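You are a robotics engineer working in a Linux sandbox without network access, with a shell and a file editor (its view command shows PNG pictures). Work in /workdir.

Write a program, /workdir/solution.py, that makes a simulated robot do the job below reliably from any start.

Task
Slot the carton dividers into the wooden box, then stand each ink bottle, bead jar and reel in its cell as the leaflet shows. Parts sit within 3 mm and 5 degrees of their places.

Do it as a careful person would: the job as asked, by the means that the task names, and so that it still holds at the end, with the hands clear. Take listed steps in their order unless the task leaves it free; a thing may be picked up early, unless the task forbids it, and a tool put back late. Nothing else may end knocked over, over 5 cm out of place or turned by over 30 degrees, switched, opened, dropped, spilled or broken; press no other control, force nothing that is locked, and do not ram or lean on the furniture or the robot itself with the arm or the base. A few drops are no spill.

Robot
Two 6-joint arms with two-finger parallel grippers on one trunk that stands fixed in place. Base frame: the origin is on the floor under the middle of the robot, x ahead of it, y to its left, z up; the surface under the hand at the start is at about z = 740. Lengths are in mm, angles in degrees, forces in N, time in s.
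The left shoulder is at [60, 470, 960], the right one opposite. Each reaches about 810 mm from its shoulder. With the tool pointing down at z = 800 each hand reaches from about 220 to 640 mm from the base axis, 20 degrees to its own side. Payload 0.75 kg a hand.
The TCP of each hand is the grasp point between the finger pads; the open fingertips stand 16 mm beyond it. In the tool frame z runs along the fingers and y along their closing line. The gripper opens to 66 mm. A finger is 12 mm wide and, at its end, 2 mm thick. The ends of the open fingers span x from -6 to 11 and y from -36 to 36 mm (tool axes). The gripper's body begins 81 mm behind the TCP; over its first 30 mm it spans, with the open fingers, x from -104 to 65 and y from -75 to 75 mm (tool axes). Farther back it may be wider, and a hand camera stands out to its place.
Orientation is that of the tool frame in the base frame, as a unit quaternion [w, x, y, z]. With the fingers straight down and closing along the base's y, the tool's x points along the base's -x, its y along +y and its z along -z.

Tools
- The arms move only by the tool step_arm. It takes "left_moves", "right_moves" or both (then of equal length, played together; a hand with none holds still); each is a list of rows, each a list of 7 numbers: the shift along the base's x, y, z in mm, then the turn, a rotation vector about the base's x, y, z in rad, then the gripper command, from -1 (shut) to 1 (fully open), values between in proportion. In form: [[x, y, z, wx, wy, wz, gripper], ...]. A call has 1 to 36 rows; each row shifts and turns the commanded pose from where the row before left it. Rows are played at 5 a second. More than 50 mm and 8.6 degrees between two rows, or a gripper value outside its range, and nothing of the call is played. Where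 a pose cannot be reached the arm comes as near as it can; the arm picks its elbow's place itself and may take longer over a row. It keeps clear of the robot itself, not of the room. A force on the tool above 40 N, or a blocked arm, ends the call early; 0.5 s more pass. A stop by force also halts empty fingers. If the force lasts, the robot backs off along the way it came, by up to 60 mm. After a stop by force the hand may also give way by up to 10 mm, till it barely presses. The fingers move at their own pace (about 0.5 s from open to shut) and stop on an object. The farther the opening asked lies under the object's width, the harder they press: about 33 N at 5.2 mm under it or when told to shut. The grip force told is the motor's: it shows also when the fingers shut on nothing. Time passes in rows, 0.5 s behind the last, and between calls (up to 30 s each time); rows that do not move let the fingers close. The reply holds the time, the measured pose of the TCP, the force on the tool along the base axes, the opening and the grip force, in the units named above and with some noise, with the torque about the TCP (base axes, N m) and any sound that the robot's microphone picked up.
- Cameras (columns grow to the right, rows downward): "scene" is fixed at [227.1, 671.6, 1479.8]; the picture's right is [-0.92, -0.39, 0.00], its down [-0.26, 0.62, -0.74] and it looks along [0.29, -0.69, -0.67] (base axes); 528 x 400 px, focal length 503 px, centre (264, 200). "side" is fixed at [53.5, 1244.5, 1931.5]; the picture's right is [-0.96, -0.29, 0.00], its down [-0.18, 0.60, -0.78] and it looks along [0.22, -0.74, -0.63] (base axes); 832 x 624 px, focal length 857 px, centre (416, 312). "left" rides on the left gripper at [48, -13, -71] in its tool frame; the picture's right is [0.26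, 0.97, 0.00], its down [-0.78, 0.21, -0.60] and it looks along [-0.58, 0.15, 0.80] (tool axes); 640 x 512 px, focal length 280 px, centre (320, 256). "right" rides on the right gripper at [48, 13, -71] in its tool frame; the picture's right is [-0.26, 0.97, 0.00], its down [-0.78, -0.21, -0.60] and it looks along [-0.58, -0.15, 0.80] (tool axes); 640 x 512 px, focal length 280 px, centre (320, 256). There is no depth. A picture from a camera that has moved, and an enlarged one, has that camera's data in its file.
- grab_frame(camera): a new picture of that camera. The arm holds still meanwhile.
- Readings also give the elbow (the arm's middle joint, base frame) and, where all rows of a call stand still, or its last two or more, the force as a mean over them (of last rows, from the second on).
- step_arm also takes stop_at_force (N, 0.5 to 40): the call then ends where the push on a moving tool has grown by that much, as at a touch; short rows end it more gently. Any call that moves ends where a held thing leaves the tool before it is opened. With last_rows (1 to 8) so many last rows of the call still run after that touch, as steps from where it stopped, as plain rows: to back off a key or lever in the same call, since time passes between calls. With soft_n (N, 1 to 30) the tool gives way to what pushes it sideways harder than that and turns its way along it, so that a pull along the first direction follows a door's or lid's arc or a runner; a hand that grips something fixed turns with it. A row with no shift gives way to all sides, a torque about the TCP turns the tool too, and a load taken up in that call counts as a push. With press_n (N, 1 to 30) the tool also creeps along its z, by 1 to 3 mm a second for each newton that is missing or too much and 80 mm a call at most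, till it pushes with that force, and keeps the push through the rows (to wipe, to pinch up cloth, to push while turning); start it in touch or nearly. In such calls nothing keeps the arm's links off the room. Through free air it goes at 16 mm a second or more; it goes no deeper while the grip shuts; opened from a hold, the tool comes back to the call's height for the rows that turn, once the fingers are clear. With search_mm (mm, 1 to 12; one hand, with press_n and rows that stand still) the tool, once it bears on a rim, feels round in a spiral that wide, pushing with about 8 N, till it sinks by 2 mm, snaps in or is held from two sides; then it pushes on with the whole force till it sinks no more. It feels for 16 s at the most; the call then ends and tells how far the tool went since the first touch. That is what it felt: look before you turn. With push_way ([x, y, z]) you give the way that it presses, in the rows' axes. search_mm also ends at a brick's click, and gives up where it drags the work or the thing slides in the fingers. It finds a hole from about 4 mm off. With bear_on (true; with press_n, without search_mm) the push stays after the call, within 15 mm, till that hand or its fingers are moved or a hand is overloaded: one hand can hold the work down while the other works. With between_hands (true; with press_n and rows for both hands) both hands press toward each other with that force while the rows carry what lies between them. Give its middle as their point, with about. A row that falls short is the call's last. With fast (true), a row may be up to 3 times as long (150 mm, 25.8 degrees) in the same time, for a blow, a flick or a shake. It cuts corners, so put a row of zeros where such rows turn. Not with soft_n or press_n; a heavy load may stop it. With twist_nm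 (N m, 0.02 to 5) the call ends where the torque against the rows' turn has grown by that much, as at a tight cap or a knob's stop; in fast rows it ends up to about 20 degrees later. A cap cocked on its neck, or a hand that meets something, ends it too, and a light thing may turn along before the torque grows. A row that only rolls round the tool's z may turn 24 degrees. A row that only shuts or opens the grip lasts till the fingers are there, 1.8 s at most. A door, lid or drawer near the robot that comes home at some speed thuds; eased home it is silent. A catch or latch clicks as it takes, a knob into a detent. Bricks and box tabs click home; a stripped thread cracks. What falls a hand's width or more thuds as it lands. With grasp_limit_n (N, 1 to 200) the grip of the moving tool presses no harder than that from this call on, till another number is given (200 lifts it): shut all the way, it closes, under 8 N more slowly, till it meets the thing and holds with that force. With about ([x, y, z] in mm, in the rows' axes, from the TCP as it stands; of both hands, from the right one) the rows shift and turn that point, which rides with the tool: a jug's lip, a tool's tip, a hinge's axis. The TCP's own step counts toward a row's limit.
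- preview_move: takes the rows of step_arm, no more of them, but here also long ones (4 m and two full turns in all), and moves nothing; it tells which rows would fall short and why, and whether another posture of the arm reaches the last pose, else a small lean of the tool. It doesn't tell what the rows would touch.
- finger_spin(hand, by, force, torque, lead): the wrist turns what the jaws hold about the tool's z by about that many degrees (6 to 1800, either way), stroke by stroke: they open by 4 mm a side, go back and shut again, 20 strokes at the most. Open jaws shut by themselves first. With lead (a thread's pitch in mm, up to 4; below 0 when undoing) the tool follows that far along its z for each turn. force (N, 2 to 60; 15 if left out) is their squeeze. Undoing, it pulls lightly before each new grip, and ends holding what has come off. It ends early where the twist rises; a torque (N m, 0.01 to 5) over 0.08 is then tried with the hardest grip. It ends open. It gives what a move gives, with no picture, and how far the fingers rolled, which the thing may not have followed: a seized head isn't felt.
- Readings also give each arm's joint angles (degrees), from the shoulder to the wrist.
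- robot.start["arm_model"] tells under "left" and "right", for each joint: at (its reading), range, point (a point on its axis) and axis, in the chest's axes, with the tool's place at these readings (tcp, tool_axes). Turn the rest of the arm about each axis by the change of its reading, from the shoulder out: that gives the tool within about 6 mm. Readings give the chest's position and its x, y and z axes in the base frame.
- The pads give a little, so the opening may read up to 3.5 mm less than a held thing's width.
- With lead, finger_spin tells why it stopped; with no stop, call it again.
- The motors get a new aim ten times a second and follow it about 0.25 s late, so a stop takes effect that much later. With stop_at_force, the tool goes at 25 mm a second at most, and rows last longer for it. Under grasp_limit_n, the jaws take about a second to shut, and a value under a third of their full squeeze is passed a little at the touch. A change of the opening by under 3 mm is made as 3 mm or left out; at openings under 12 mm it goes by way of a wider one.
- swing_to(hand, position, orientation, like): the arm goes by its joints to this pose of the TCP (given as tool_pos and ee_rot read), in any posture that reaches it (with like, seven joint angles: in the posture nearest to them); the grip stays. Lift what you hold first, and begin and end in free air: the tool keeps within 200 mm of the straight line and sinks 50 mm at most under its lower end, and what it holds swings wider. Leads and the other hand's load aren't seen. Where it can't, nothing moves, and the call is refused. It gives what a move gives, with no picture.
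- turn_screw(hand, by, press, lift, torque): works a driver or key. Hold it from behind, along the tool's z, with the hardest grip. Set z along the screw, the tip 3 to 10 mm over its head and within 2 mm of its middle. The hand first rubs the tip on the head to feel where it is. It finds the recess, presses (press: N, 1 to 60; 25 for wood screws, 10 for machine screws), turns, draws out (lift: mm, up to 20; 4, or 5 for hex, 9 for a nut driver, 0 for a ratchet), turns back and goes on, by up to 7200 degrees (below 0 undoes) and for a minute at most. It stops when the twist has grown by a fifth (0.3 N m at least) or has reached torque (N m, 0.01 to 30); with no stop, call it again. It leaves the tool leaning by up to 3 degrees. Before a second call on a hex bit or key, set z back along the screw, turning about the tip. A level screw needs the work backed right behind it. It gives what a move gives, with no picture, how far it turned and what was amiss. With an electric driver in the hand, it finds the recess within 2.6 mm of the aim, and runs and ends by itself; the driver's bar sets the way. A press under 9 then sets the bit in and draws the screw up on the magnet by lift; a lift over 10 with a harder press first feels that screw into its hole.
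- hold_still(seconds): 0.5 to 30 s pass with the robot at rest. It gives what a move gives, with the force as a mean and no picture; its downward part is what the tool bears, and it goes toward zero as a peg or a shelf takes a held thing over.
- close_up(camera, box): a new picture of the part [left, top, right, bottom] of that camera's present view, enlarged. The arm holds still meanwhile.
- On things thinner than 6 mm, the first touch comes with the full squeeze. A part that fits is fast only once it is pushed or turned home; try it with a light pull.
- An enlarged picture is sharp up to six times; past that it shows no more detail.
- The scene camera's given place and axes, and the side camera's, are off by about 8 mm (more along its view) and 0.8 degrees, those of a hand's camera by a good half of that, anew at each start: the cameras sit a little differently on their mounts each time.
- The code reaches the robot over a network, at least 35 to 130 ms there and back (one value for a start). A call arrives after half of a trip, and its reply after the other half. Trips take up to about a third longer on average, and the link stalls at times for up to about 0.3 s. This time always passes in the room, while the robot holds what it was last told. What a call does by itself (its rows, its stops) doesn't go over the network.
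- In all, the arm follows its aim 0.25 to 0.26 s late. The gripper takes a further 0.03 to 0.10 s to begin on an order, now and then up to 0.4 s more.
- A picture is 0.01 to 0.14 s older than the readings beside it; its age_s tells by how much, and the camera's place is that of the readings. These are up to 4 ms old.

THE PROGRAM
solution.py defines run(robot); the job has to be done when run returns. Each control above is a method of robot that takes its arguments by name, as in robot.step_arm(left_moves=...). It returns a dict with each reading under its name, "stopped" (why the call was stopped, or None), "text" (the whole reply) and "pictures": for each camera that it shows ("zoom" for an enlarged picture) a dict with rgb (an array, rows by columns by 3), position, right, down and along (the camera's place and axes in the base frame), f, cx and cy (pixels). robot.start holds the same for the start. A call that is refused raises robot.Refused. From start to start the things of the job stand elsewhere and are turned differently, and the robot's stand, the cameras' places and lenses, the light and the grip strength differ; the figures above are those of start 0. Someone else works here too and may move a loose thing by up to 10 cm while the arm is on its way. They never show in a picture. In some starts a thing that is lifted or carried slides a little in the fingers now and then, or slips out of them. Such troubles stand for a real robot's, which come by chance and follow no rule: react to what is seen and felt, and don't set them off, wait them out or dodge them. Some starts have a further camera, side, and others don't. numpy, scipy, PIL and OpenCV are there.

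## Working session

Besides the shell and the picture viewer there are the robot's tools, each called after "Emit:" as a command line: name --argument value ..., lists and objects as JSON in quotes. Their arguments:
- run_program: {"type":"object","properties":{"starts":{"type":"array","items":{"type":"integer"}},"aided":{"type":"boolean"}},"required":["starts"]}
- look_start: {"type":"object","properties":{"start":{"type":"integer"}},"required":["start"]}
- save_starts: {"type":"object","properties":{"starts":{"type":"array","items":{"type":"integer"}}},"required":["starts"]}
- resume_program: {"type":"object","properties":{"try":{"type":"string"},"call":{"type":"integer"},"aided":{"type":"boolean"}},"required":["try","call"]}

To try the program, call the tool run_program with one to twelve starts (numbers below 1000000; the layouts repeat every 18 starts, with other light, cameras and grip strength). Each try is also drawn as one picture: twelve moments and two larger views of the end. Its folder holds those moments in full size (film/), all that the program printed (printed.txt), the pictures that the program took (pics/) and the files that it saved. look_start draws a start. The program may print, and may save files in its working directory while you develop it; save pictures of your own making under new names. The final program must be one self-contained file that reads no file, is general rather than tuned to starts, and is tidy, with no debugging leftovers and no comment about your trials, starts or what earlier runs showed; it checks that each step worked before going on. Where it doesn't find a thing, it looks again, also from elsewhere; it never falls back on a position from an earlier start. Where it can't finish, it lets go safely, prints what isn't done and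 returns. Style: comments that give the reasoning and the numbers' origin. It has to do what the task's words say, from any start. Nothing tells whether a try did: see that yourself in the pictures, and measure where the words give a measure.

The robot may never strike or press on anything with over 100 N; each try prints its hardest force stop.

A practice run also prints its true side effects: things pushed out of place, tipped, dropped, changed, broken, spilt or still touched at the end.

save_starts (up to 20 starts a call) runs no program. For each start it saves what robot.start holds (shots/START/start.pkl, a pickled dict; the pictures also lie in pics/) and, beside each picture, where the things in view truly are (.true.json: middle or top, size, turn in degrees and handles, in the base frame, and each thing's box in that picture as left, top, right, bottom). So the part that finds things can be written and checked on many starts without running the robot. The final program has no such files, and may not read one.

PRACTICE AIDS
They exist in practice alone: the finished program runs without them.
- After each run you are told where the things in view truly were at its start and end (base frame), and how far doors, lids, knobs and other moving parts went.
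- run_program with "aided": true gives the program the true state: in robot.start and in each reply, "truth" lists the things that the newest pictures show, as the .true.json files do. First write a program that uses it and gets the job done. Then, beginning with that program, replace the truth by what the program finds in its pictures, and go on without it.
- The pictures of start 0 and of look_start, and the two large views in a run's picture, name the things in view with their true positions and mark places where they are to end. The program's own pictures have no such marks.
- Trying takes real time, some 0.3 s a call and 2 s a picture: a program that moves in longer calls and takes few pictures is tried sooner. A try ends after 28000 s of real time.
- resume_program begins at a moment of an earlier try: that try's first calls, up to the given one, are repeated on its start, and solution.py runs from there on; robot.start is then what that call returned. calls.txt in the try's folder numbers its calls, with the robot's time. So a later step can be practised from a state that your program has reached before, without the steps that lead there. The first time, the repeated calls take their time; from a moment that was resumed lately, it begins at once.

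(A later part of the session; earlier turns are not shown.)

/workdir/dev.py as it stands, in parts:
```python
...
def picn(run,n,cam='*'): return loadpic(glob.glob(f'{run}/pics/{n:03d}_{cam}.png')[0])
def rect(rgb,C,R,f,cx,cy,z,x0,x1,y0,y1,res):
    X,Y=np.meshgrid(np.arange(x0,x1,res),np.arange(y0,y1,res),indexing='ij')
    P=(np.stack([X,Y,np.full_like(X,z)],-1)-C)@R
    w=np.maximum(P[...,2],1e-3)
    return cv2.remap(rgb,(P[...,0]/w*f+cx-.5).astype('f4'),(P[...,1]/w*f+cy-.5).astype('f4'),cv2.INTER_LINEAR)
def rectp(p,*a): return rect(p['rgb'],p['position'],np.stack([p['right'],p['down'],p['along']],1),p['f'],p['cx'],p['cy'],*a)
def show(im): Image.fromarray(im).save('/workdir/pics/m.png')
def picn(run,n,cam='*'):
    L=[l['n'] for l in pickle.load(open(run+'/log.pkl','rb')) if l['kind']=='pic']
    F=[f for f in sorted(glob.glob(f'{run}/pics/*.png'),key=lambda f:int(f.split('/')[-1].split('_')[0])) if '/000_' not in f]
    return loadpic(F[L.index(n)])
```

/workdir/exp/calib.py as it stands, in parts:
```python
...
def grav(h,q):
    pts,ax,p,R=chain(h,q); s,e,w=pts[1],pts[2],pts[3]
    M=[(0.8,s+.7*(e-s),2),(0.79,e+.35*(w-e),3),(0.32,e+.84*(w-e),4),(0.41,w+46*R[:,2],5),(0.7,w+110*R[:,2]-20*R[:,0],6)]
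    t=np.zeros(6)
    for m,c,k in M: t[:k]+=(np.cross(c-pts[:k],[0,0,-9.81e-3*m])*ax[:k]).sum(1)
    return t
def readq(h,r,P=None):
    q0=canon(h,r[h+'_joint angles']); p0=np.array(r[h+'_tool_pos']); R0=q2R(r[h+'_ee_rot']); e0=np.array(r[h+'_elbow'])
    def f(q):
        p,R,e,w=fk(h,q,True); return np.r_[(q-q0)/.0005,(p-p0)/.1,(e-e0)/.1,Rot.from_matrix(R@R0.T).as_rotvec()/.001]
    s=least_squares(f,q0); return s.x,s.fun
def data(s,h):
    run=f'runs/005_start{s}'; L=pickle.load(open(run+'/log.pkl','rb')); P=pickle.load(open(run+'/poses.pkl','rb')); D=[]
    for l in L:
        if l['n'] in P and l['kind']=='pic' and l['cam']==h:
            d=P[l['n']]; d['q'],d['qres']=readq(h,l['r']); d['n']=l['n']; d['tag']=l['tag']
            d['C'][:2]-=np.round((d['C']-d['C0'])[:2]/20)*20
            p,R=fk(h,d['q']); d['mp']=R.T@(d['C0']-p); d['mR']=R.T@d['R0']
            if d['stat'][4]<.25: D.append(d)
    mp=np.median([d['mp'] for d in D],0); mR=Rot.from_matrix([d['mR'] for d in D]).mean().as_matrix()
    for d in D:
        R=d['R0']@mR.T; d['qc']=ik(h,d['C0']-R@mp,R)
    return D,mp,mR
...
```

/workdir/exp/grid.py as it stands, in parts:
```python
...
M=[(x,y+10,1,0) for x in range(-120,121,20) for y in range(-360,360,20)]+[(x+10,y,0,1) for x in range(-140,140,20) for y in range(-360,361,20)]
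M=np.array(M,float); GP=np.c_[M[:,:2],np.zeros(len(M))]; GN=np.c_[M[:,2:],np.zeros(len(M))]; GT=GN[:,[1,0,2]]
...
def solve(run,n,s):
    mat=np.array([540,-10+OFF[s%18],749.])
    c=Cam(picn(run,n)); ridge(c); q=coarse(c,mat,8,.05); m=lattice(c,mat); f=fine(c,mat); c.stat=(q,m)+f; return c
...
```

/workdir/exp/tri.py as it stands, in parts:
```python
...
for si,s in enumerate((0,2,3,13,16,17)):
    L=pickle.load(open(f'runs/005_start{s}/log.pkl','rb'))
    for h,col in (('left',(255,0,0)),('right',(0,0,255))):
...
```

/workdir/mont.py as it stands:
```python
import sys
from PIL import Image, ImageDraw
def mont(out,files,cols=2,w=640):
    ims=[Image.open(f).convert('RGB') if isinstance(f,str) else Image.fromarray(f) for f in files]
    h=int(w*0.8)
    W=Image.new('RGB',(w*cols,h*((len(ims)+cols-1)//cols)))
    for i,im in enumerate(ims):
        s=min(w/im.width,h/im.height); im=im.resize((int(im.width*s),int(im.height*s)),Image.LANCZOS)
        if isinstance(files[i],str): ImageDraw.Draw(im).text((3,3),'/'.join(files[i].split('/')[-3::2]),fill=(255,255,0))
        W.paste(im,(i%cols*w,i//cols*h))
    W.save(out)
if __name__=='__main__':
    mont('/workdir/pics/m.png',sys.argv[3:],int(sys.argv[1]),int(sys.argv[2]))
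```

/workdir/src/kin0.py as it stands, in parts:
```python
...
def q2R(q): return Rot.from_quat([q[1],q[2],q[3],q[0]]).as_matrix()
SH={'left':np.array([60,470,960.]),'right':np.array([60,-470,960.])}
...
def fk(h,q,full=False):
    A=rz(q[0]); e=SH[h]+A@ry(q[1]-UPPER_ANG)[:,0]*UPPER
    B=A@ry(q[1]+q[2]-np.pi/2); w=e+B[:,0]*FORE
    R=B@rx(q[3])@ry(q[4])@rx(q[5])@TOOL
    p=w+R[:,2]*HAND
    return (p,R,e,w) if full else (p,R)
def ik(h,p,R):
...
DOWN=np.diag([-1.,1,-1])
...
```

View /workdir/pics/m.png

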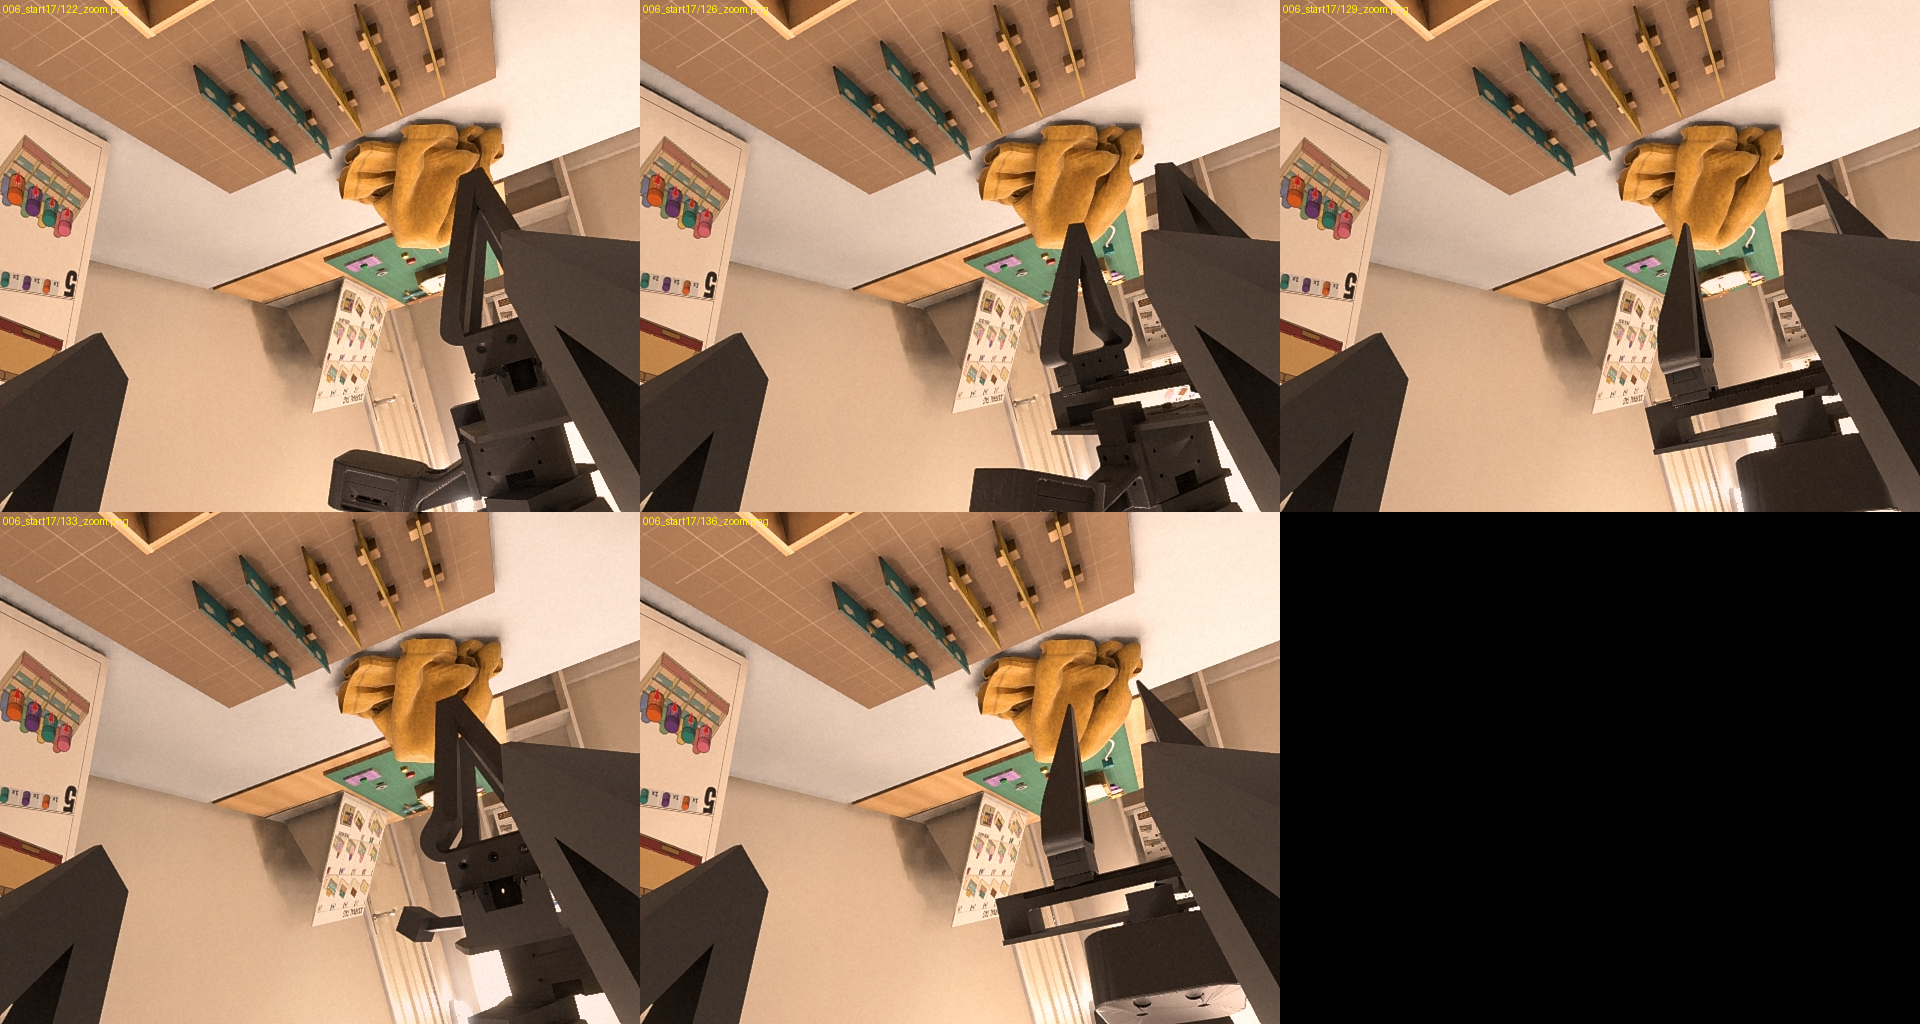

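```bash
cd /workdir
cat > src/01_base.py <<'E'
"""Slot the dividers into the supply box, then stand the bottles, jars and reels in their cells.

The arms' readings are off by several degrees, so nothing is placed by them alone. Each hand picture is
fitted to the grid printed on the work mat, which tells where the hand truly is; the box, the parts and
the fingers are measured in the same pictures. The readings only bridge the way from one picture to the
next. Lengths are in mm and angles in rad, unless said otherwise.
"""
import itertools

import cv2
import numpy as np
from scipy.optimize import least_squares, linear_sum_assignment
from scipy.spatial.transform import Rotation

DEG = np.pi / 180
X, Y, Z = np.eye(3)

TABLE_Z = 740.0                     # from the robot's description
MAT_Z = 749.0                       # the mat is 9 mm thick
MAT_HALF = np.array([150.0, 380.0])
GRID = 20.0                         # pitch of the mat's lines; every fifth from its middle is bold


class Failed(Exception):
    """A step did not work out."""


def unit(v):
    return v / (np.linalg.norm(v, axis=-1, keepdims=True) + 1e-12)


def norm(v):
    return np.linalg.norm(v, axis=-1)


def rot_x(a):
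    c, s = np.cos(a), np.sin(a)
    return np.array([[1, 0, 0], [0, c, -s], [0, s, c]])


def rot_y(a):
    c, s = np.cos(a), np.sin(a)
    return np.array([[c, 0, s], [0, 1, 0], [-s, 0, c]])


def rot_z(a):
    c, s = np.cos(a), np.sin(a)
    return np.array([[c, -s, 0], [s, c, 0], [0, 0, 1]])


def rot(vector):
    return cv2.Rodrigues(np.asarray(vector, float))[0]


def rotvec(R):
    return Rotation.from_matrix(R).as_rotvec()


def wrap(a):
    return (a + np.pi) % (2 * np.pi) - np.pi


class Pose:
    """A rigid frame: origin p, axes in the columns of R. Calling it maps its points outward."""

    def __init__(self, p=(0, 0, 0), R=np.eye(3)):
        self.p, self.R = np.array(p, float), R

    def __matmul__(self, other):
        return Pose(self.p + self.R @ other.p, self.R @ other.R)

    def __call__(self, points):
        return np.asarray(points, float) @ self.R.T + self.p

    def local(self, points):
        return (points - self.p) @ self.R

    def inv(self):
        return Pose(-self.R.T @ self.p, self.R.T)

    def shifted(self, d):
        return Pose(self.p + d, self.R)

    def nudged(self, d):
        """Shifted by d[:3] and turned about its own origin by d[3:], both in the outer axes."""
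        return Pose(self.p + d[:3], rot(d[3:]) @ self.R)

    def minus(self, other):
        """The nudge that takes the other pose to this one."""
        return np.r_[self.p - other.p, rotvec(self.R @ other.R.T)]


E
cat > src/02_view.py <<'E'
# ---------------------------------------------------------------- pictures

def blur(image, sigma):
    return cv2.GaussianBlur(image, (0, 0), sigma)


def sample(image, uv):
    """The image's values at any array of pixel places."""
    flat = np.clip(uv, -1e4, 1e4).astype(np.float32).reshape(-1, 2)
    padded = np.zeros(((len(flat) // 1024 + 1) * 1024, 2), np.float32)
    padded[:len(flat)] = flat
    out = cv2.remap(image, padded.reshape(-1, 1024, 2), None, cv2.INTER_LINEAR, borderMode=cv2.BORDER_REPLICATE)
    return out.reshape((-1,) + image.shape[2:])[:len(flat)].reshape(uv.shape[:-1] + image.shape[2:])


class View:
    """A picture and its camera. Colours are kept as logarithms: light and colour cast then only add."""

    def __init__(self, picture):
        u, _, vt = np.linalg.svd(np.stack([picture[k] for k in ("right", "down", "along")], 1))
        self.told = Pose(picture["position"], u @ vt)
        self.pose = self.told
        self.f = float(picture["f"])
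        self.centre = np.array([picture["cx"], picture["cy"]]) - 0.5
        self.rgb = np.asarray(picture["rgb"])
        self.log = np.log(self.rgb.astype(np.float32) + 8)      # the 8 calms the grain in the dark
        self.hidden = np.zeros(self.rgb.shape[:2], np.uint8)    # what the hand's own fingers cover
        self.light = np.zeros(3)
        self.located = False

    def px(self, points):
        p = self.pose.local(points)
        return p[..., :2] / np.maximum(p[..., 2:], 1e-2) * self.f + self.centre

    def ray(self, uv):
        return unit(np.concatenate([(uv - self.centre) / self.f, np.ones_like(uv[..., :1])], -1) @ self.pose.R.T)

    def at_height(self, uv, z):
        d = self.ray(np.asarray(uv, float))
        return self.pose.p + d * (z - self.pose.p[2]) / np.minimum(d[..., 2:], -1e-3)

    def inside(self, uv, margin=3):
        size = np.array(self.hidden.shape[::-1])
        return np.all((uv > margin) & (uv < size - 1 - margin), axis=-1)

    def shows(self, uv, cover=None):
        return self.inside(uv) & (sample(self.hidden if cover is None else cover, uv) == 0)

    def paint(self, mask, points):
        """Fill in what the hull of these points covers in the picture."""
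        points = points[self.pose.local(points)[:, 2] > 5]
        if len(points) > 2:
            cv2.fillConvexPoly(mask, cv2.convexHull(np.round(self.px(points)).astype(np.int32)), 255)
        return mask


def corners(low, high):
    return np.array(list(itertools.product(*zip(low, high))), float)


def along_lines(lines, step):
    """Points about a step apart on straight pieces (a, b), and the direction at each."""
    points, ways = [], []
    for a, b in lines:
        a, b = np.array(a, float), np.array(b, float)
        n = max(1, round(norm(b - a) / step))
        points.append(a + np.outer((np.arange(n) + 0.5) / n, b - a))
        ways.append(np.tile(unit(b - a), (n, 1)))
    return np.concatenate(points), np.concatenate(ways)


def image_normals(view, points, ways):
    uv = view.px(points)
    tangent = unit(view.px(points + 0.1 * ways) - uv)
    return uv, np.stack([tangent[..., 1], -tangent[..., 0]], -1)


def edge_offsets(view, uv, normal, reach):
    """How many pixels along each normal the best colour step lies, and how strong it is."""
    offsets = np.arange(-reach - 1.5, reach + 1.6, 0.5)
    beside = np.stack([-normal[:, 1], normal[:, 0]], -1)[:, None, None] * np.array([-1.5, 0, 1.5])[:, None]
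    places = uv[:, None, None] + offsets[:, None, None] * normal[:, None, None] + beside
    line = np.exp(sample(view.log, places)).mean(2)
    # Dividing by the wider surroundings' level counts dark and bright edges alike without shifting them.
    step = norm((line[:, 4:] + line[:, 3:-1] - line[:, 1:-3] - line[:, :-4]) / (2 * line.mean(1, keepdims=True) + 20))
    offsets = offsets[2:-2]
    peak = (step[:, 1:-1] >= step[:, :-2]) & (step[:, 1:-1] >= step[:, 2:])
    merit = peak * np.sqrt(step[:, 1:-1]) * np.exp(-0.7 * (offsets[1:-1] / reach) ** 2)
    i, rows = merit.argmax(1) + 1, np.arange(len(uv))
    a, b, c = step[rows, i - 1], step[rows, i], step[rows, i + 1]
    fine = np.clip(0.25 * (a - c) / np.minimum(a - 2 * b + c, -1e-9), -0.3, 0.3)
    return offsets[i] + fine, b * (merit.max(1) > 0)


class Fit:
    """Result of fit_edges: the numbers, their spread, and how many outline points lie on an edge."""

    def __init__(self, x, spread, hits, shown):
        self.x, self.spread, self.hits, self.shown = x, spread, hits, shown
        self.share = hits / max(shown, 1)


def fit_edges(outline, spread, views, reaches=(6, 3, 2), covers=None):
    """Find the numbers x (expected: zero, give or take spread) that lay an outline on the pictures' edges.

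    outline(x, view) gives points, their directions, and which of them face the camera.
    """
    spread = np.asarray(spread, float)
    x, eye = np.zeros(len(spread)), np.eye(len(spread))
    fit = Fit(x, spread, 0, 0)
    for reach in reaches:
        slopes, misses, weights = [], [], []
        for view, cover in zip(views, covers or [None] * len(views)):
            points, ways, facing = outline(x, view)
            uv, normal = image_normals(view, points, ways)
            use = facing & view.shows(uv, cover)
            if use.sum() < 3:
                continue
            uv, normal = uv[use], normal[use]
            miss, strength = edge_offsets(view, uv, normal, reach)
            moved = [view.px(outline(x + 0.01 * spread * e, view)[0][use]) for e in eye]
            slopes.append(np.stack([((m - uv) * normal).sum(1) / 0.01 for m in moved], 1))
            misses.append(miss)
            weights.append(np.clip((strength - 0.04) / 0.08, 0, 1))     # grain alone makes steps of 0.04
        if not slopes:
            return fit
        J, miss, weight = np.concatenate(slopes), np.concatenate(misses), np.concatenate(weights)
        d = np.zeros(len(x))
        for scale in np.geomspace(reach, max(0.7, reach / 4), 7):
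            w = weight / (1 + ((J @ d - miss) / scale) ** 2) ** 2
            H = (J.T * w) @ J + eye
            d = np.linalg.solve(H, (J.T * w) @ miss - x / spread)
        x = x + d * spread
        hits = (weight * (np.abs(J @ d - miss) < 1.0)).sum()
        fit = Fit(x, spread * np.sqrt(np.diag(np.linalg.inv(H))), hits, len(miss))
    return fit


# ---------------------------------------------------------------- the mat

MAT_COLOUR = np.log(np.array([145.0, 110.0, 85.0]) + 8)     # the light that all colours here refer to

# The grid in pieces of one pitch: their middles from the mat's middle, and the direction across each.
_pieces = np.array([(x, y + 10, 0, 1, 0, 0) for x in range(-120, 121, 20) for y in range(-360, 360, 20)]
                   + [(x + 10, y, 0, 0, 1, 0) for x in range(-140, 140, 20) for y in range(-360, 361, 20)], float)
GRID_AT, GRID_ACROSS = _pieces[:, :3], _pieces[:, 3:]


def mat_coloured(log):
    red, yellow = log[..., 0] - log[..., 1], log[..., 1] - log[..., 2]
    return (red > 0.16) & (red < 0.48) & (yellow > 0.06) & (yellow < 0.45)


def find_mat(view):
    """The mat's pose, to 2 cm or so, from a fixed camera: the rectangle that is brown within, not around."""
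    cell = 5.0
    xs, ys = np.arange(100, 1000, cell), np.arange(-800, 800, cell)
    uv = view.px(np.stack([*np.meshgrid(xs, ys, indexing="ij"), np.full((len(xs), len(ys)), MAT_Z)], -1))
    log = sample(blur(view.log, 1), uv)
    level = log.mean(-1)
    pale = (log[..., 0] - log[..., 2] < 0.3) & (level > np.median(level[view.inside(uv)]))
    vote = ((mat_coloured(log) * 1.0 - pale) * view.inside(uv)).astype(np.float32)
    best = []
    for yaw in np.arange(-30, 31, 1.5) * DEG:
        around = np.stack([*np.meshgrid(np.arange(-70, 71), np.arange(-90, 91), indexing="ij")], -1) * cell
        out = (np.abs(around @ rot_z(yaw)[:2, :2]) - MAT_HALF).max(-1)
        kernel = ((out < 0) * 2.0 - (out < 40)) * (out > -60)
        score = cv2.filter2D(vote, -1, kernel.astype(np.float32), borderType=cv2.BORDER_CONSTANT)
        i, j = np.unravel_index(score.argmax(), score.shape)
        best.append((score[i, j] / np.abs(kernel).sum(), xs[i], ys[j], yaw))
    score, x, y, yaw = max(best)
    return Pose([x, y, MAT_Z], rot_z(yaw)), score


class GridFit:
    """Moves a view's camera until the mat's grid lies on the pale lines in the picture."""

    def __init__(self, view, mat, cover):
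        self.view, self.mat = view, mat
        self.at, self.across = mat(GRID_AT), GRID_ACROSS @ mat.R.T
        smooth, grey = blur(view.log, 1.5), view.log.mean(2)
        level = smooth.mean(2)
        slope = np.hypot(cv2.Sobel(level, cv2.CV_32F, 1, 0), cv2.Sobel(level, cv2.CV_32F, 0, 1)) / 8
        bare = mat_coloured(smooth) & (slope < 0.035) & (cover == 0)    # real edges are steeper than the lines
        self.bare = cv2.erode(bare.astype(np.uint8), np.ones((5, 5))).astype(np.float32)
        self.ridge = np.clip(blur(grey, 0.8) - blur(grey, 2.5), -0.12, 0.12) * self.bare
        self.smooth = smooth

    def profiles(self, half, step):
        """For each piece in sight: its brightness from side to side, and how a camera nudge shifts it."""
        view, along = self.view, np.cross(Z, self.across)
        uv, normal = image_normals(view, self.at, along)
        scale = np.abs(((view.px(self.at + self.across) - uv) * normal).sum(1))     # pixels per mm
        use = np.flatnonzero(view.inside(uv, 5) & (scale > 0.45) & (sample(self.bare, uv) > 0.5))
        offsets = np.arange(-half, half + 1e-6, step)
        places = view.px(self.at[use, None, None] + offsets[:, None, None] * self.across[use, None, None]
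                         + np.linspace(-9, 9, 19)[:, None] * along[use, None, None])
        sight, n = self.at[use] - view.pose.p, self.across[use].copy()
        n[:, 2] = -(sight * n).sum(1) / sight[:, 2]
        return use, offsets, sample(self.ridge, places).mean(2), np.c_[n, np.cross(sight, n)], scale[use]

    def search(self, mm, rad):
        """Try many heights and turns; under the right ones all lines are off by the same part of a pitch."""
        rng = np.random.default_rng(0)
        for shrink in (1, 0.35):
            use, offsets, profile, J, _ = self.profiles(GRID / 2, 0.25)
            phase = np.clip(profile.max(1), 0, 0.012) ** 2 * np.exp(2j * np.pi * offsets[profile.argmax(1)] / GRID)
            spread = np.array([0, 0, mm, rad, rad, rad]) * shrink
            tries = rng.normal(size=(2000, 6)) * spread
            for jitter in (0.3, 0.12, 0.05, 0.02):
                sums = np.exp(2j * np.pi / GRID * (tries @ J.T)) @ (phase[:, None] * GRID_ACROSS[use, :2])
                order = np.argsort(-np.abs(sums).sum(1))
                best, shift = tries[order[0]].copy(), -np.angle(sums[order[0]]) * GRID / (2 * np.pi)
                tries = np.repeat(tries[order[:15]], 30, 0) + rng.normal(size=(450, 6)) * spread * jitter
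            best[:2] = self.mat.R[:2, :2] @ shift
            self.view.pose = self.view.pose.nudged(best)

    def count_lines(self, expected, mm):
        """The grid repeats: shift by whole pitches, so that the bold lines come where they belong."""
        use, _, profile, _, scale = self.profiles(1.0, 0.25)
        power = np.log(np.maximum(profile.max(1), 0.002) / np.minimum(scale, 2.0))
        for axis in (0, 1):
            mine = (GRID_ACROSS[use, axis] > 0) & (profile.max(1) > 0.003)
            if mine.sum() < 5:
                continue
            line, bold = np.round(GRID_AT[use[mine], axis] / GRID), power[mine] - np.median(power[mine])
            way, steps = self.mat.R[:, axis], np.arange(-3, 4)
            off = (self.view.pose.p - expected) @ way
            score = [np.clip(bold[(line + k) % 5 == 0] - 0.3, -0.5, 0.5).sum() * 2 - 0.5 * ((off + k * GRID) / mm) ** 2
                     for k in steps]
            self.view.pose = self.view.pose.shifted(way * GRID * steps[np.argmax(score)])

    def refine(self):
        """Least squares on the lines' middles. Gives the information matrix, or None if the fit is poor."""
        start, prior = self.view.pose, np.diag([1 / 5.0] * 3 + [1 / 0.02] * 3) ** 2
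        for half in (3.5, 1.5, 1.5):
            use, offsets, profile, J, scale = self.profiles(half, 0.125)
            top = profile.argmax(1)
            clear = (top > 0) & (top < len(offsets) - 1) & (profile.max(1) > 0.004)
            if clear.sum() < 12:
                return None
            crest = np.clip(profile - 0.6 * profile.max(1, keepdims=True), 0, None)[clear]
            A, miss = (J * scale[:, None])[clear], -(crest @ offsets) / crest.sum(1) * scale[clear]
            d = np.zeros(6)
            for px in (3, 1.5, 0.8, 0.5, 0.4, 0.4):
                w = 1 / (1 + ((A @ d - miss) / px) ** 2) ** 2 / 0.25 ** 2
                H = (A.T * w) @ A
                d = np.linalg.solve(H + prior, (A.T * w) @ miss + prior @ start.minus(self.view.pose))
            self.view.pose = self.view.pose.nudged(d)
        good = use[clear][np.abs(A @ d - miss) < 0.5]
        if len(good) < 0.65 * clear.sum() or GRID_ACROSS[good, :2].sum(0).min() < 4:
            return None
        self.view.light = np.median(sample(self.smooth, self.view.px(self.at[good] + 5 * self.across[good])), 0) - MAT_COLOUR
        return H


def locate_view(view, mat, cover, mm, rad):
    """Correct a view's pose, which is good to about mm and rad. Gives the fit's information, or None."""
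    grid, expected = GridFit(view, mat, cover), view.pose
    if mm < 4:
        info = grid.refine()
        if info is not None and norm(view.pose.p - expected.p) < 7:
            return info
        view.pose = expected
    grid.search(mm, rad)
    if grid.refine() is not None:
        grid.count_lines(expected.p, 1.5 * mm)
        info, moved = grid.refine(), view.pose.minus(expected)
        if info is not None and norm(moved[:3]) < 5 * mm and norm(moved[3:]) < 5 * rad:
            return info
    view.pose = expected
    return None


E
cat > lib.py <<'E'
import sys,glob; sys.path.insert(0,'/workdir')
from dev import *
for _f in sorted(glob.glob('/workdir/src/[0-9]*.py')): exec(compile(open(_f).read(),_f,'exec'))
OFF={0:0,1:50,2:100,3:0,4:0,5:-50,6:0,7:0,8:0,9:0,10:100,11:-50,12:0,13:100,14:50,15:0,16:-100,17:0}
def true_mat(s): return Pose([540,-10+OFF[s%18],749.])
def draw(view,pts,col=(0,255,0),im=None,k=2):
    if im is None: im=cv2.resize(view.rgb,None,fx=k,fy=k,interpolation=cv2.INTER_CUBIC)
    for u in view.px(pts):
        if np.abs(u).max()<1e4: cv2.circle(im,tuple(np.round(((u+.5)*k-.5)*16).astype(int).tolist()),12,col,-1,cv2.LINE_AA,4)
    return im
def vrect(v,*a): return rect(v.rgb,v.pose.p,v.pose.R,v.f,*(v.centre+.5),*a)
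E
cat > exp/fing.py <<'E'
from lib import *
def mount0(h):
    s=1 if h=='left' else -1
    u,_,vt=np.linalg.svd(np.array([[s*0.2560, 0.9667, 0], [-0.7756, s*0.2054, -0.5968], [-0.5769, s*0.1527, 0.8024]]).T)
    return Pose([48,-s*12.7,-70.8],u@vt)
# finger vertices: A tip +x inner, B tip -x inner, A2 tip +x outer, E1 end of -x inner edge (z=-30), E2 end of +x outer edge (z=-12), E3 end of +x inner edge
def verts(m): return dict(A=[m[0],m[1],m[2]],B=[m[3],m[1],m[4]],A2=[m[0],m[5],m[2]],E1=[m[6],m[7],-45],E2=[m[8],m[9],-14])
def place(P,side,w): P=np.array(P,float); return np.stack([P[...,0],side*(P[...,1]+w/2),P[...,2]],-1)
v6,v9=[View(picn('runs/005_start0',n)) for n in (6,9)]
for v in (v6,v9): v.pose=mount0('right').shifted([2.8,-2.5,2.3])
pts=[(v6,65.9,-1,'A',(124,238)),(v6,65.9,-1,'B',(149,287)),(v6,65.9,1,'A',(564,131)),(v6,65.9,1,'A2',(572,128)),(v6,65.9,1,'B',(566,192)),(v9,32.9,-1,'A',(225,214)),(v9,32.9,-1,'B',(246,266)),(v9,32.9,1,'A',(445,159)),(v9,32.9,1,'A2',(452,157)),(v9,32.9,1,'B',(452,217))]
lns=[(v6,65.9,-1,'B','E1',(110,511)),(v6,65.9,-1,'A2','E2',(0,311)),(v6,65.9,1,'B','E1',(639,330)),(v6,65.9,1,'A2','E2',(639,135)),(v9,32.9,-1,'B','E1',(226,511)),(v9,32.9,-1,'A2','E2',(0,365)),(v9,32.9,1,'B','E1',(561,511)),(v9,32.9,1,'A2','E2',(639,205))]
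def r0(x):
    V=verts(x); o=[]
    for v,w,s,a,u in pts: o+=list(v.px(place(V[a],s,w)+Y*x[10])-u)
    for v,w,s,a,b,u in lns:
        p,q=v.px(place([V[a],V[b]],s,w)+Y*x[10]); t=unit(q-p); o.append((u-p)@[t[1],-t[0]])
    return o
r=least_squares(r0,[8,0,16,-4,16,1,-15,3,15,10,0]); m=r.x[:10]; print(r.x,np.abs(r.fun).max())
def fpts(m,w):
    V=verts(m); P=[];T=[]
    for s in(-1,1):
        for a,b,n in (('A','B',8),('B','E1',30),('A2','E2',20)):
            a,b=place([V[a],V[b]],s,w); P.append(a+np.outer((np.arange(n)+1)/(n+1),b-a)); T.append(np.tile(unit(b-a),(n,1)))
    return np.concatenate(P),np.concatenate(T)
sets=[]
for s in (0,2,3,13,16,17):
    L=pickle.load(open(f'runs/005_start{s}/log.pkl','rb'))
    for h in('left','right'):
        vs=[]
        for l in L:
            if l['kind']=='pic' and l['cam']==h and l['n'] in (2,3,5,6,8,9,11,12,23,24,32,33):
                v=View(picn(f'runs/005_start{s}',l['n'])); v.w=l['r'][h+'_gripper_width']; v.pose=mount0(h); vs.append(v)
        sets.append([s,h,vs,np.zeros(6)])
def outl(m,x,v):
    P,T=fpts(m,v.w); M=v.pose@v.pose.nudged(x).inv(); side=np.sign(P[:,1])
    return M(P),T@M.R.T,(v.w/2-side*(v.pose.p[1]+x[1])>8)|(P[:,0]>m[0])
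for it in range(4):
    for S in sets:
        if it==0:
            best=[]
            for d in itertools.product(range(-10,11,2),repeat=3):
                x=np.r_[d,0,0,0]; sc=0
                for v in S[2][:3]:
                    P,T,f=outl(m,x,v); uv,n=image_normals(v,P,T); k=v.f/280
                    sc+=np.minimum(np.abs(sample(v.log,uv+2*k*n)-sample(v.log,uv-2*k*n))[:,0],.5)[f&v.inside(uv)].sum()
                best.append((sc,d))
            S[3]=np.r_[max(best)[1],0,0,0.]
    obs=[]
    for i,S in enumerate(sets):
        for v in S[2]:
            P,T,f=outl(m,S[3],v); uv,n=image_normals(v,P,T); f&=v.inside(uv,6); o,st=edge_offsets(v,uv,n,[10,6,3,3][it]); f&=st>.15
            obs.append((i,v,f,(uv+n*o[:,None])[f],n[f]))
    def res(z):
        xs=z[10:].reshape(-1,6)
        return np.concatenate([((v.px(outl(z[:10],xs[i],v)[0][f])-u)*n).sum(1)/.5 for i,v,f,u,n in obs]+[(xs/[3,3,3,.005,.005,.005]).ravel()])
    r=least_squares(res,np.r_[m,np.concatenate([S[3] for S in sets])],loss='soft_l1',x_scale='jac',max_nfev=12); m=r.x[:10]
    for S,x in zip(sets,r.x[10:].reshape(-1,6)): S[3]=x
    print(m,np.median(np.abs(r.fun))*.5*1.48,np.percentile(np.abs(r.fun),95)*.5)
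for S in sets: print(S[0],S[1],S[3][:3],np.degrees(S[3][3:]))
S=sets[1]; mont('pics/m.png',[draw(v,outl(m,S[3],v)[0]) for v in S[2][:4]],2,900)
E
time PYTHONPATH=. python3 exp/fing.py
```

```text
Traceback (most recent call last):
  File "/workdir/exp/fing.py", line 1, in <module>
    from lib import *
  File "/workdir/lib.py", line 2, in <module>
    from dev import *
  File "/workdir/dev.py", line 1, in <module>
    import numpy as np, pickle, json, glob, cv2, sys
ModuleNotFoundError: No module named 'cv2'

real	0m0.124s
user	0m0.168s
sys	0m0.012s
```

View /workdir/pics/m.png

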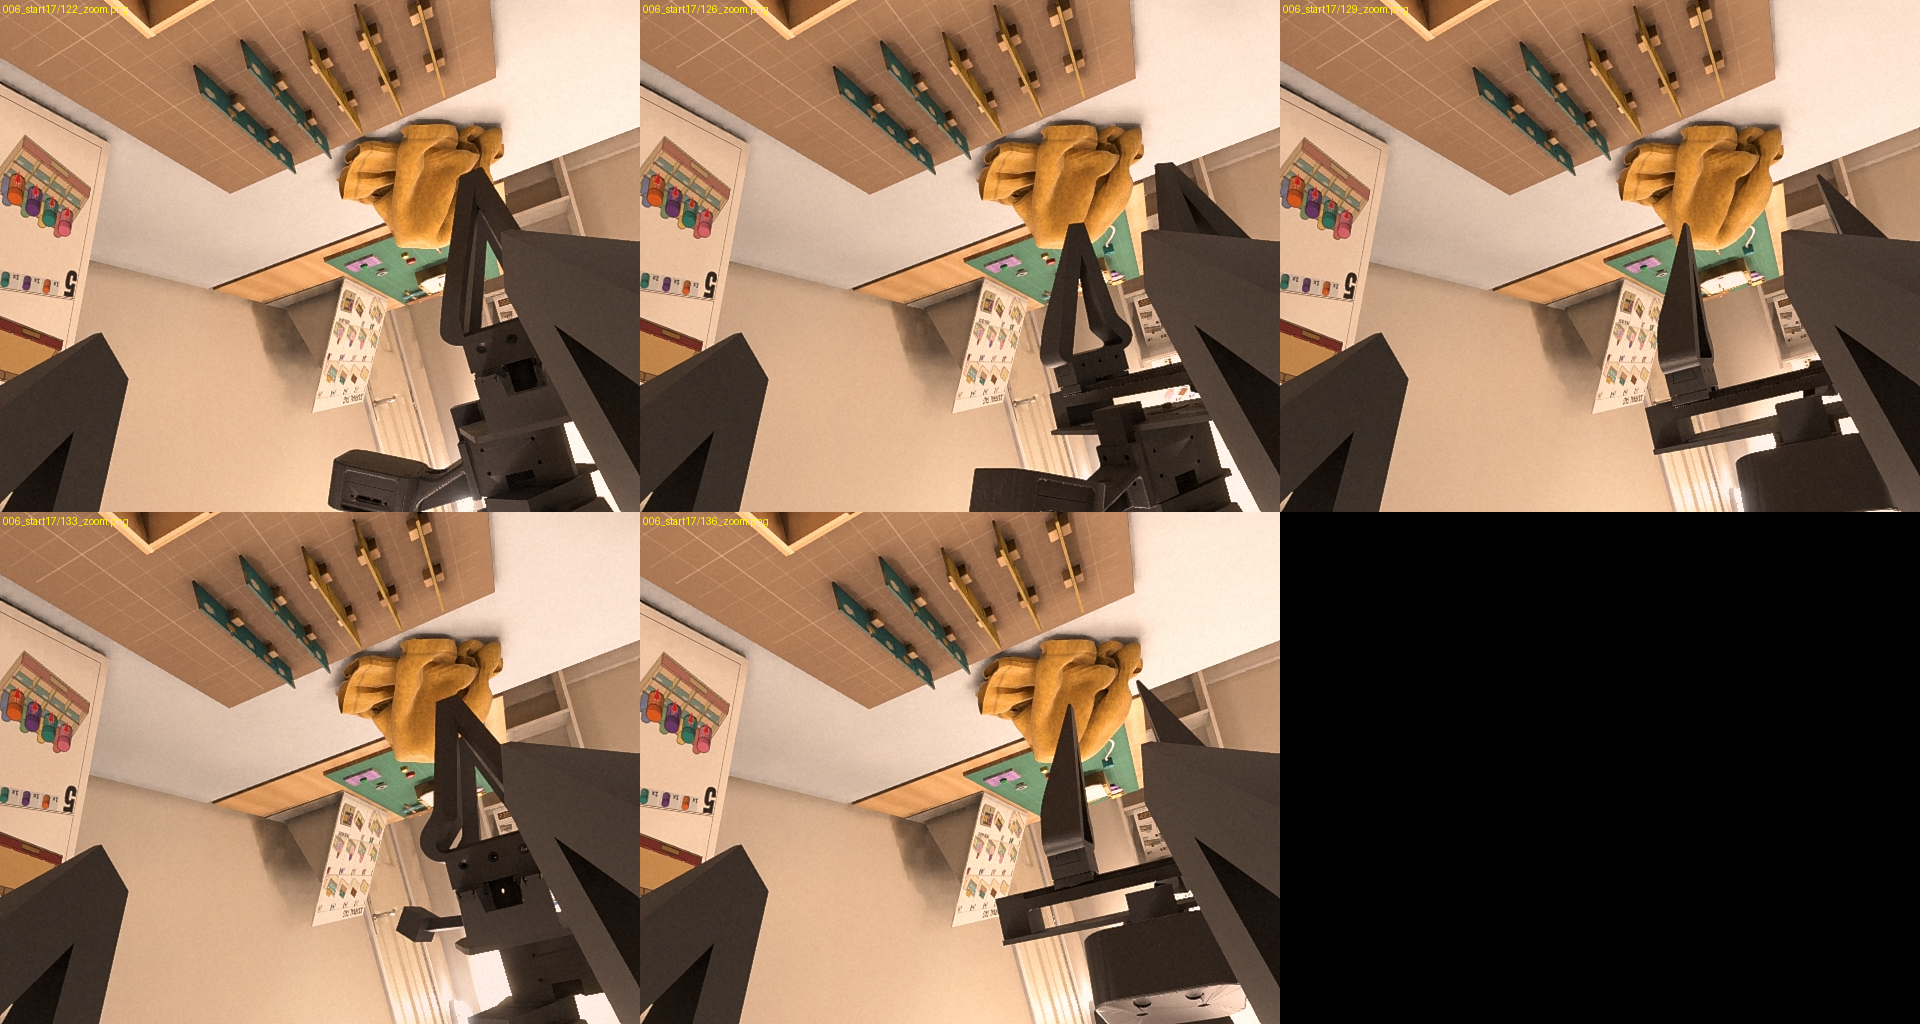

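```bash
cd /workdir; cat > py <<'E'
#!/bin/bash
cd /workdir; rm -f pics/m.png; OMP_NUM_THREADS=1 OPENBLAS_NUM_THREADS=1 PYTHONPATH=/workdir:/workdir/exp:$PYTHONPATH exec python3 "$@"
E
chmod +x py; time ./py exp/fing.py
```

```text
[  8.03   0.06  15.06  -1.83  15.     1.28 -20.14   4.11  13.7   14.65   0.64] 3.305888229703409
[  8.21  -0.1   13.92  -1.6   13.94   2.04 -22.36   5.59  13.92  14.09] 0.24371831027351237 0.9616915067181682
[  7.76  -0.17  15.38  -2.02  15.39   2.03 -24.03   5.98  13.54  15.1 ] 0.17313215530777776 0.5584191443117604
[  7.74  -0.17  15.44  -2.04  15.46   2.04 -24.08   5.99  13.53  15.17] 0.1656248573376587 0.505396915102903
[  7.74  -0.17  15.4   -2.04  15.42   2.04 -24.05   5.98  13.52  15.14] 0.16598141481574863 0.5025759928878017
0 left [-3.63 -0.26  3.2 ] [-0.5  -0.3  -0.42]
0 right [ 2.55 -2.36  3.29] [ 0.29 -0.07  0.37]
2 left [ 3.34 -1.77 -1.7 ] [-0.15 -0.11 -0.48]
2 right [-0.49  0.92  3.51] [-0.02  0.46  0.35]
3 left [-3.57 -0.83 -0.82] [-0.66  0.27 -0.14]
3 right [0.25 3.15 1.36] [ 0.47 -0.07 -0.06]
13 left [-3.12  4.74 -0.47] [-0.37  0.32 -0.24]
13 right [ 0.41  3.33 -1.37] [ 0.1  -0.1  -0.16]
16 left [ 6.14 -2.33 -3.78] [-0.38 -0.25  0.16]
16 right [-0.55 -1.96 -1.58] [ 0.08 -0.02  0.04]
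17 left [ 4.34 -0.99 -7.37] [-0.32  0.49  0.29]
17 right [-3.23  2.31  5.31] [ 0.04 -0.17  0.32]
real	0m43.203s
user	0m42.565s
sys	0m0.527s
```

```bash
cd /workdir; cat > exp/sag.py <<'E'
from calib import *
sets=[]
for s in (0,2,3,13,16,17):
    L=pickle.load(open(f'runs/005_start{s}/log.pkl','rb'))
    for h in SH:
        T=[l for l in L if l['kind']!='pic']; m=np.array([readq(h,l['r'])[0] for l in T]); D=[]
        for i in range(1,len(T)):
            dq=m[i]-m[i-1]; D.append((fk(h,T[i]['q'][h]),m[i],np.sign(dq)*(abs(dq)>np.radians(.15)),grav(h,m[i]),T[i]['tag']=='tri'))
        def res(x):
            o=[]
            for (p,R),q,sg,g,tri in D:
                qc=ik(h,p+x[:3],R@Rot.from_rotvec(x[3:6]).as_matrix())
                o.append((np.degrees(q-qc)-x[6:12]*g+(x[12:18] if tri else x[18:24])*sg)*abs(sg))
            return np.array(o)
        r=least_squares(lambda x:np.r_[res(x).ravel(),x[6:12]*.01],np.zeros(24),x_scale='jac'); x=r.x
        R0=q2R(L[0]['r'][h+'_ee_rot'])
        print(s,h[0],x[:3],np.degrees(x[3:6]),np.degrees(Rot.from_matrix(R0.T@DOWN).as_rotvec()),'k',x[7:12],'d',x[12:18],'dbig',x[18:],'rms',np.sqrt((res(x)**2).mean(0)))
print(grav(h,m[0]),grav(h,m[20]))
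E
./py exp/sag.py
```

```text
0 l [-0.07  0.33  8.11] [ 1.14 -0.76 -0.21] [ 1.15 -0.57 -0.23] k [ 0.12  0.1   1.17  0.96 -5.72] d [0.21 0.66 0.36 0.06 0.05 0.02] dbig [ 0.16  0.78  0.48  0.04 -0.05  0.3 ] rms [0.08 0.14 0.17 0.14 0.11 0.16]
0 r [1.95 0.69 8.24] [-0.93 -0.79 -0.09] [-0.92 -0.69  0.23] k [ 0.09  0.19  0.47  0.13 -7.24] d [0.3  0.67 0.36 0.1  0.01 0.04] dbig [ 0.2   0.65  0.38 -0.09  0.08  0.27] rms [0.1  0.15 0.18 0.14 0.16 0.15]
2 l [2.69 0.7  6.99] [ 0.55 -0.9   0.11] [ 0.69 -1.03 -0.11] k [ 0.1   0.15 -0.33  0.29 -8.36] d [ 0.34  0.74  0.41  0.04 -0.07  0.09] dbig [ 0.19  0.73  0.43 -0.02  0.05  0.37] rms [0.11 0.16 0.21 0.1  0.17 0.17]
2 r [3.35 0.82 8.53] [-1.   -0.57 -0.09] [-0.92 -0.46  0.34] k [  0.07   0.3   -0.23  -0.91 -19.63] d [0.17 0.65 0.26 0.06 0.01 0.03] dbig [ 0.13  0.63  0.39 -0.03  0.24  0.36] rms [0.13 0.12 0.28 0.17 0.21 0.22]
3 l [0.17 0.06 6.35] [ 0.86 -0.79  0.02] [ 0.92 -0.8  -0.23] k [ 0.1   0.09  0.15  1.25 -7.16] d [0.3  0.73 0.4  0.1  0.07 0.19] dbig [0.18 0.72 0.34 0.08 0.1  0.26] rms [0.09 0.09 0.14 0.11 0.15 0.08]
3 r [0.24 1.27 8.68] [-0.68 -1.23 -0.01] [-0.57 -1.03  0.34] k [ 0.13  0.05  1.1   0.65 12.7 ] d [0.23 0.71 0.37 0.11 0.03 0.03] dbig [0.15 0.7  0.39 0.08 0.02 0.45] rms [0.1  0.15 0.17 0.17 0.13 0.2 ]
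13 l [-0.05 -0.72  9.99] [ 0.86 -1.08  0.06] [ 0.69 -1.15 -0.11] k [ 0.15  0.07  0.75 -0.31  2.99] d [0.32 0.81 0.53 0.05 0.01 0.13] dbig [0.19 0.76 0.53 0.17 0.27 0.33] rms [0.08 0.08 0.11 0.12 0.15 0.16]
13 r [ 0.49 -0.08  9.14] [-1.19 -0.65 -0.07] [-1.15 -0.69  0.23] k [ 0.12  0.13  0.29  0.24 -9.32] d [ 0.29  0.72  0.33  0.09 -0.01  0.12] dbig [ 0.27  0.77  0.55 -0.04  0.11  0.25] rms [0.06 0.09 0.13 0.15 0.15 0.13]
16 l [-2.12  0.21 11.63] [ 1.19 -0.79  0.11] [ 1.03 -0.69  0.  ] k [ 0.17 -0.06  0.37  0.96 -0.8 ] d [0.36 0.72 0.4  0.16 0.05 0.01] dbig [0.24 0.68 0.38 0.04 0.07 0.32] rms [0.07 0.1  0.1  0.11 0.15 0.12]
16 r [-0.96  0.82  7.82] [-0.69 -0.93 -0.13] [-0.57 -0.8   0.11] k [0.15 0.05 0.97 0.37 5.73] d [ 0.29  0.75  0.4  -0.01  0.1  -0.08] dbig [0.22 0.75 0.53 0.09 0.17 0.36] rms [0.06 0.21 0.16 0.13 0.15 0.15]
17 l [ 2.5  -2.02  6.98] [ 1.14 -0.74 -0.  ] [ 1.03 -0.69 -0.23] k [ 0.06  0.15  0.68  1.04 -1.91] d [0.23 0.8  0.54 0.1  0.13 0.02] dbig [ 0.17  0.51  0.35  0.15 -0.06  0.23] rms [0.1  0.28 0.2  0.13 0.17 0.17]
17 r [-0.23  0.19  6.66] [-0.79 -0.96 -0.02] [-0.69 -0.92  0.34] k [0.12 0.07 0.72 0.81 1.02] d [ 0.24  0.67  0.31 -0.   -0.01  0.02] dbig [0.14 0.54 0.33 0.04 0.12 0.34] rms [0.09 0.22 0.18 0.08 0.15 0.16]
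[ 0.    7.76  4.96  0.09  0.09 -0.  ] [ 0.   10.42  4.74 -0.25  0.36  0.01]
```

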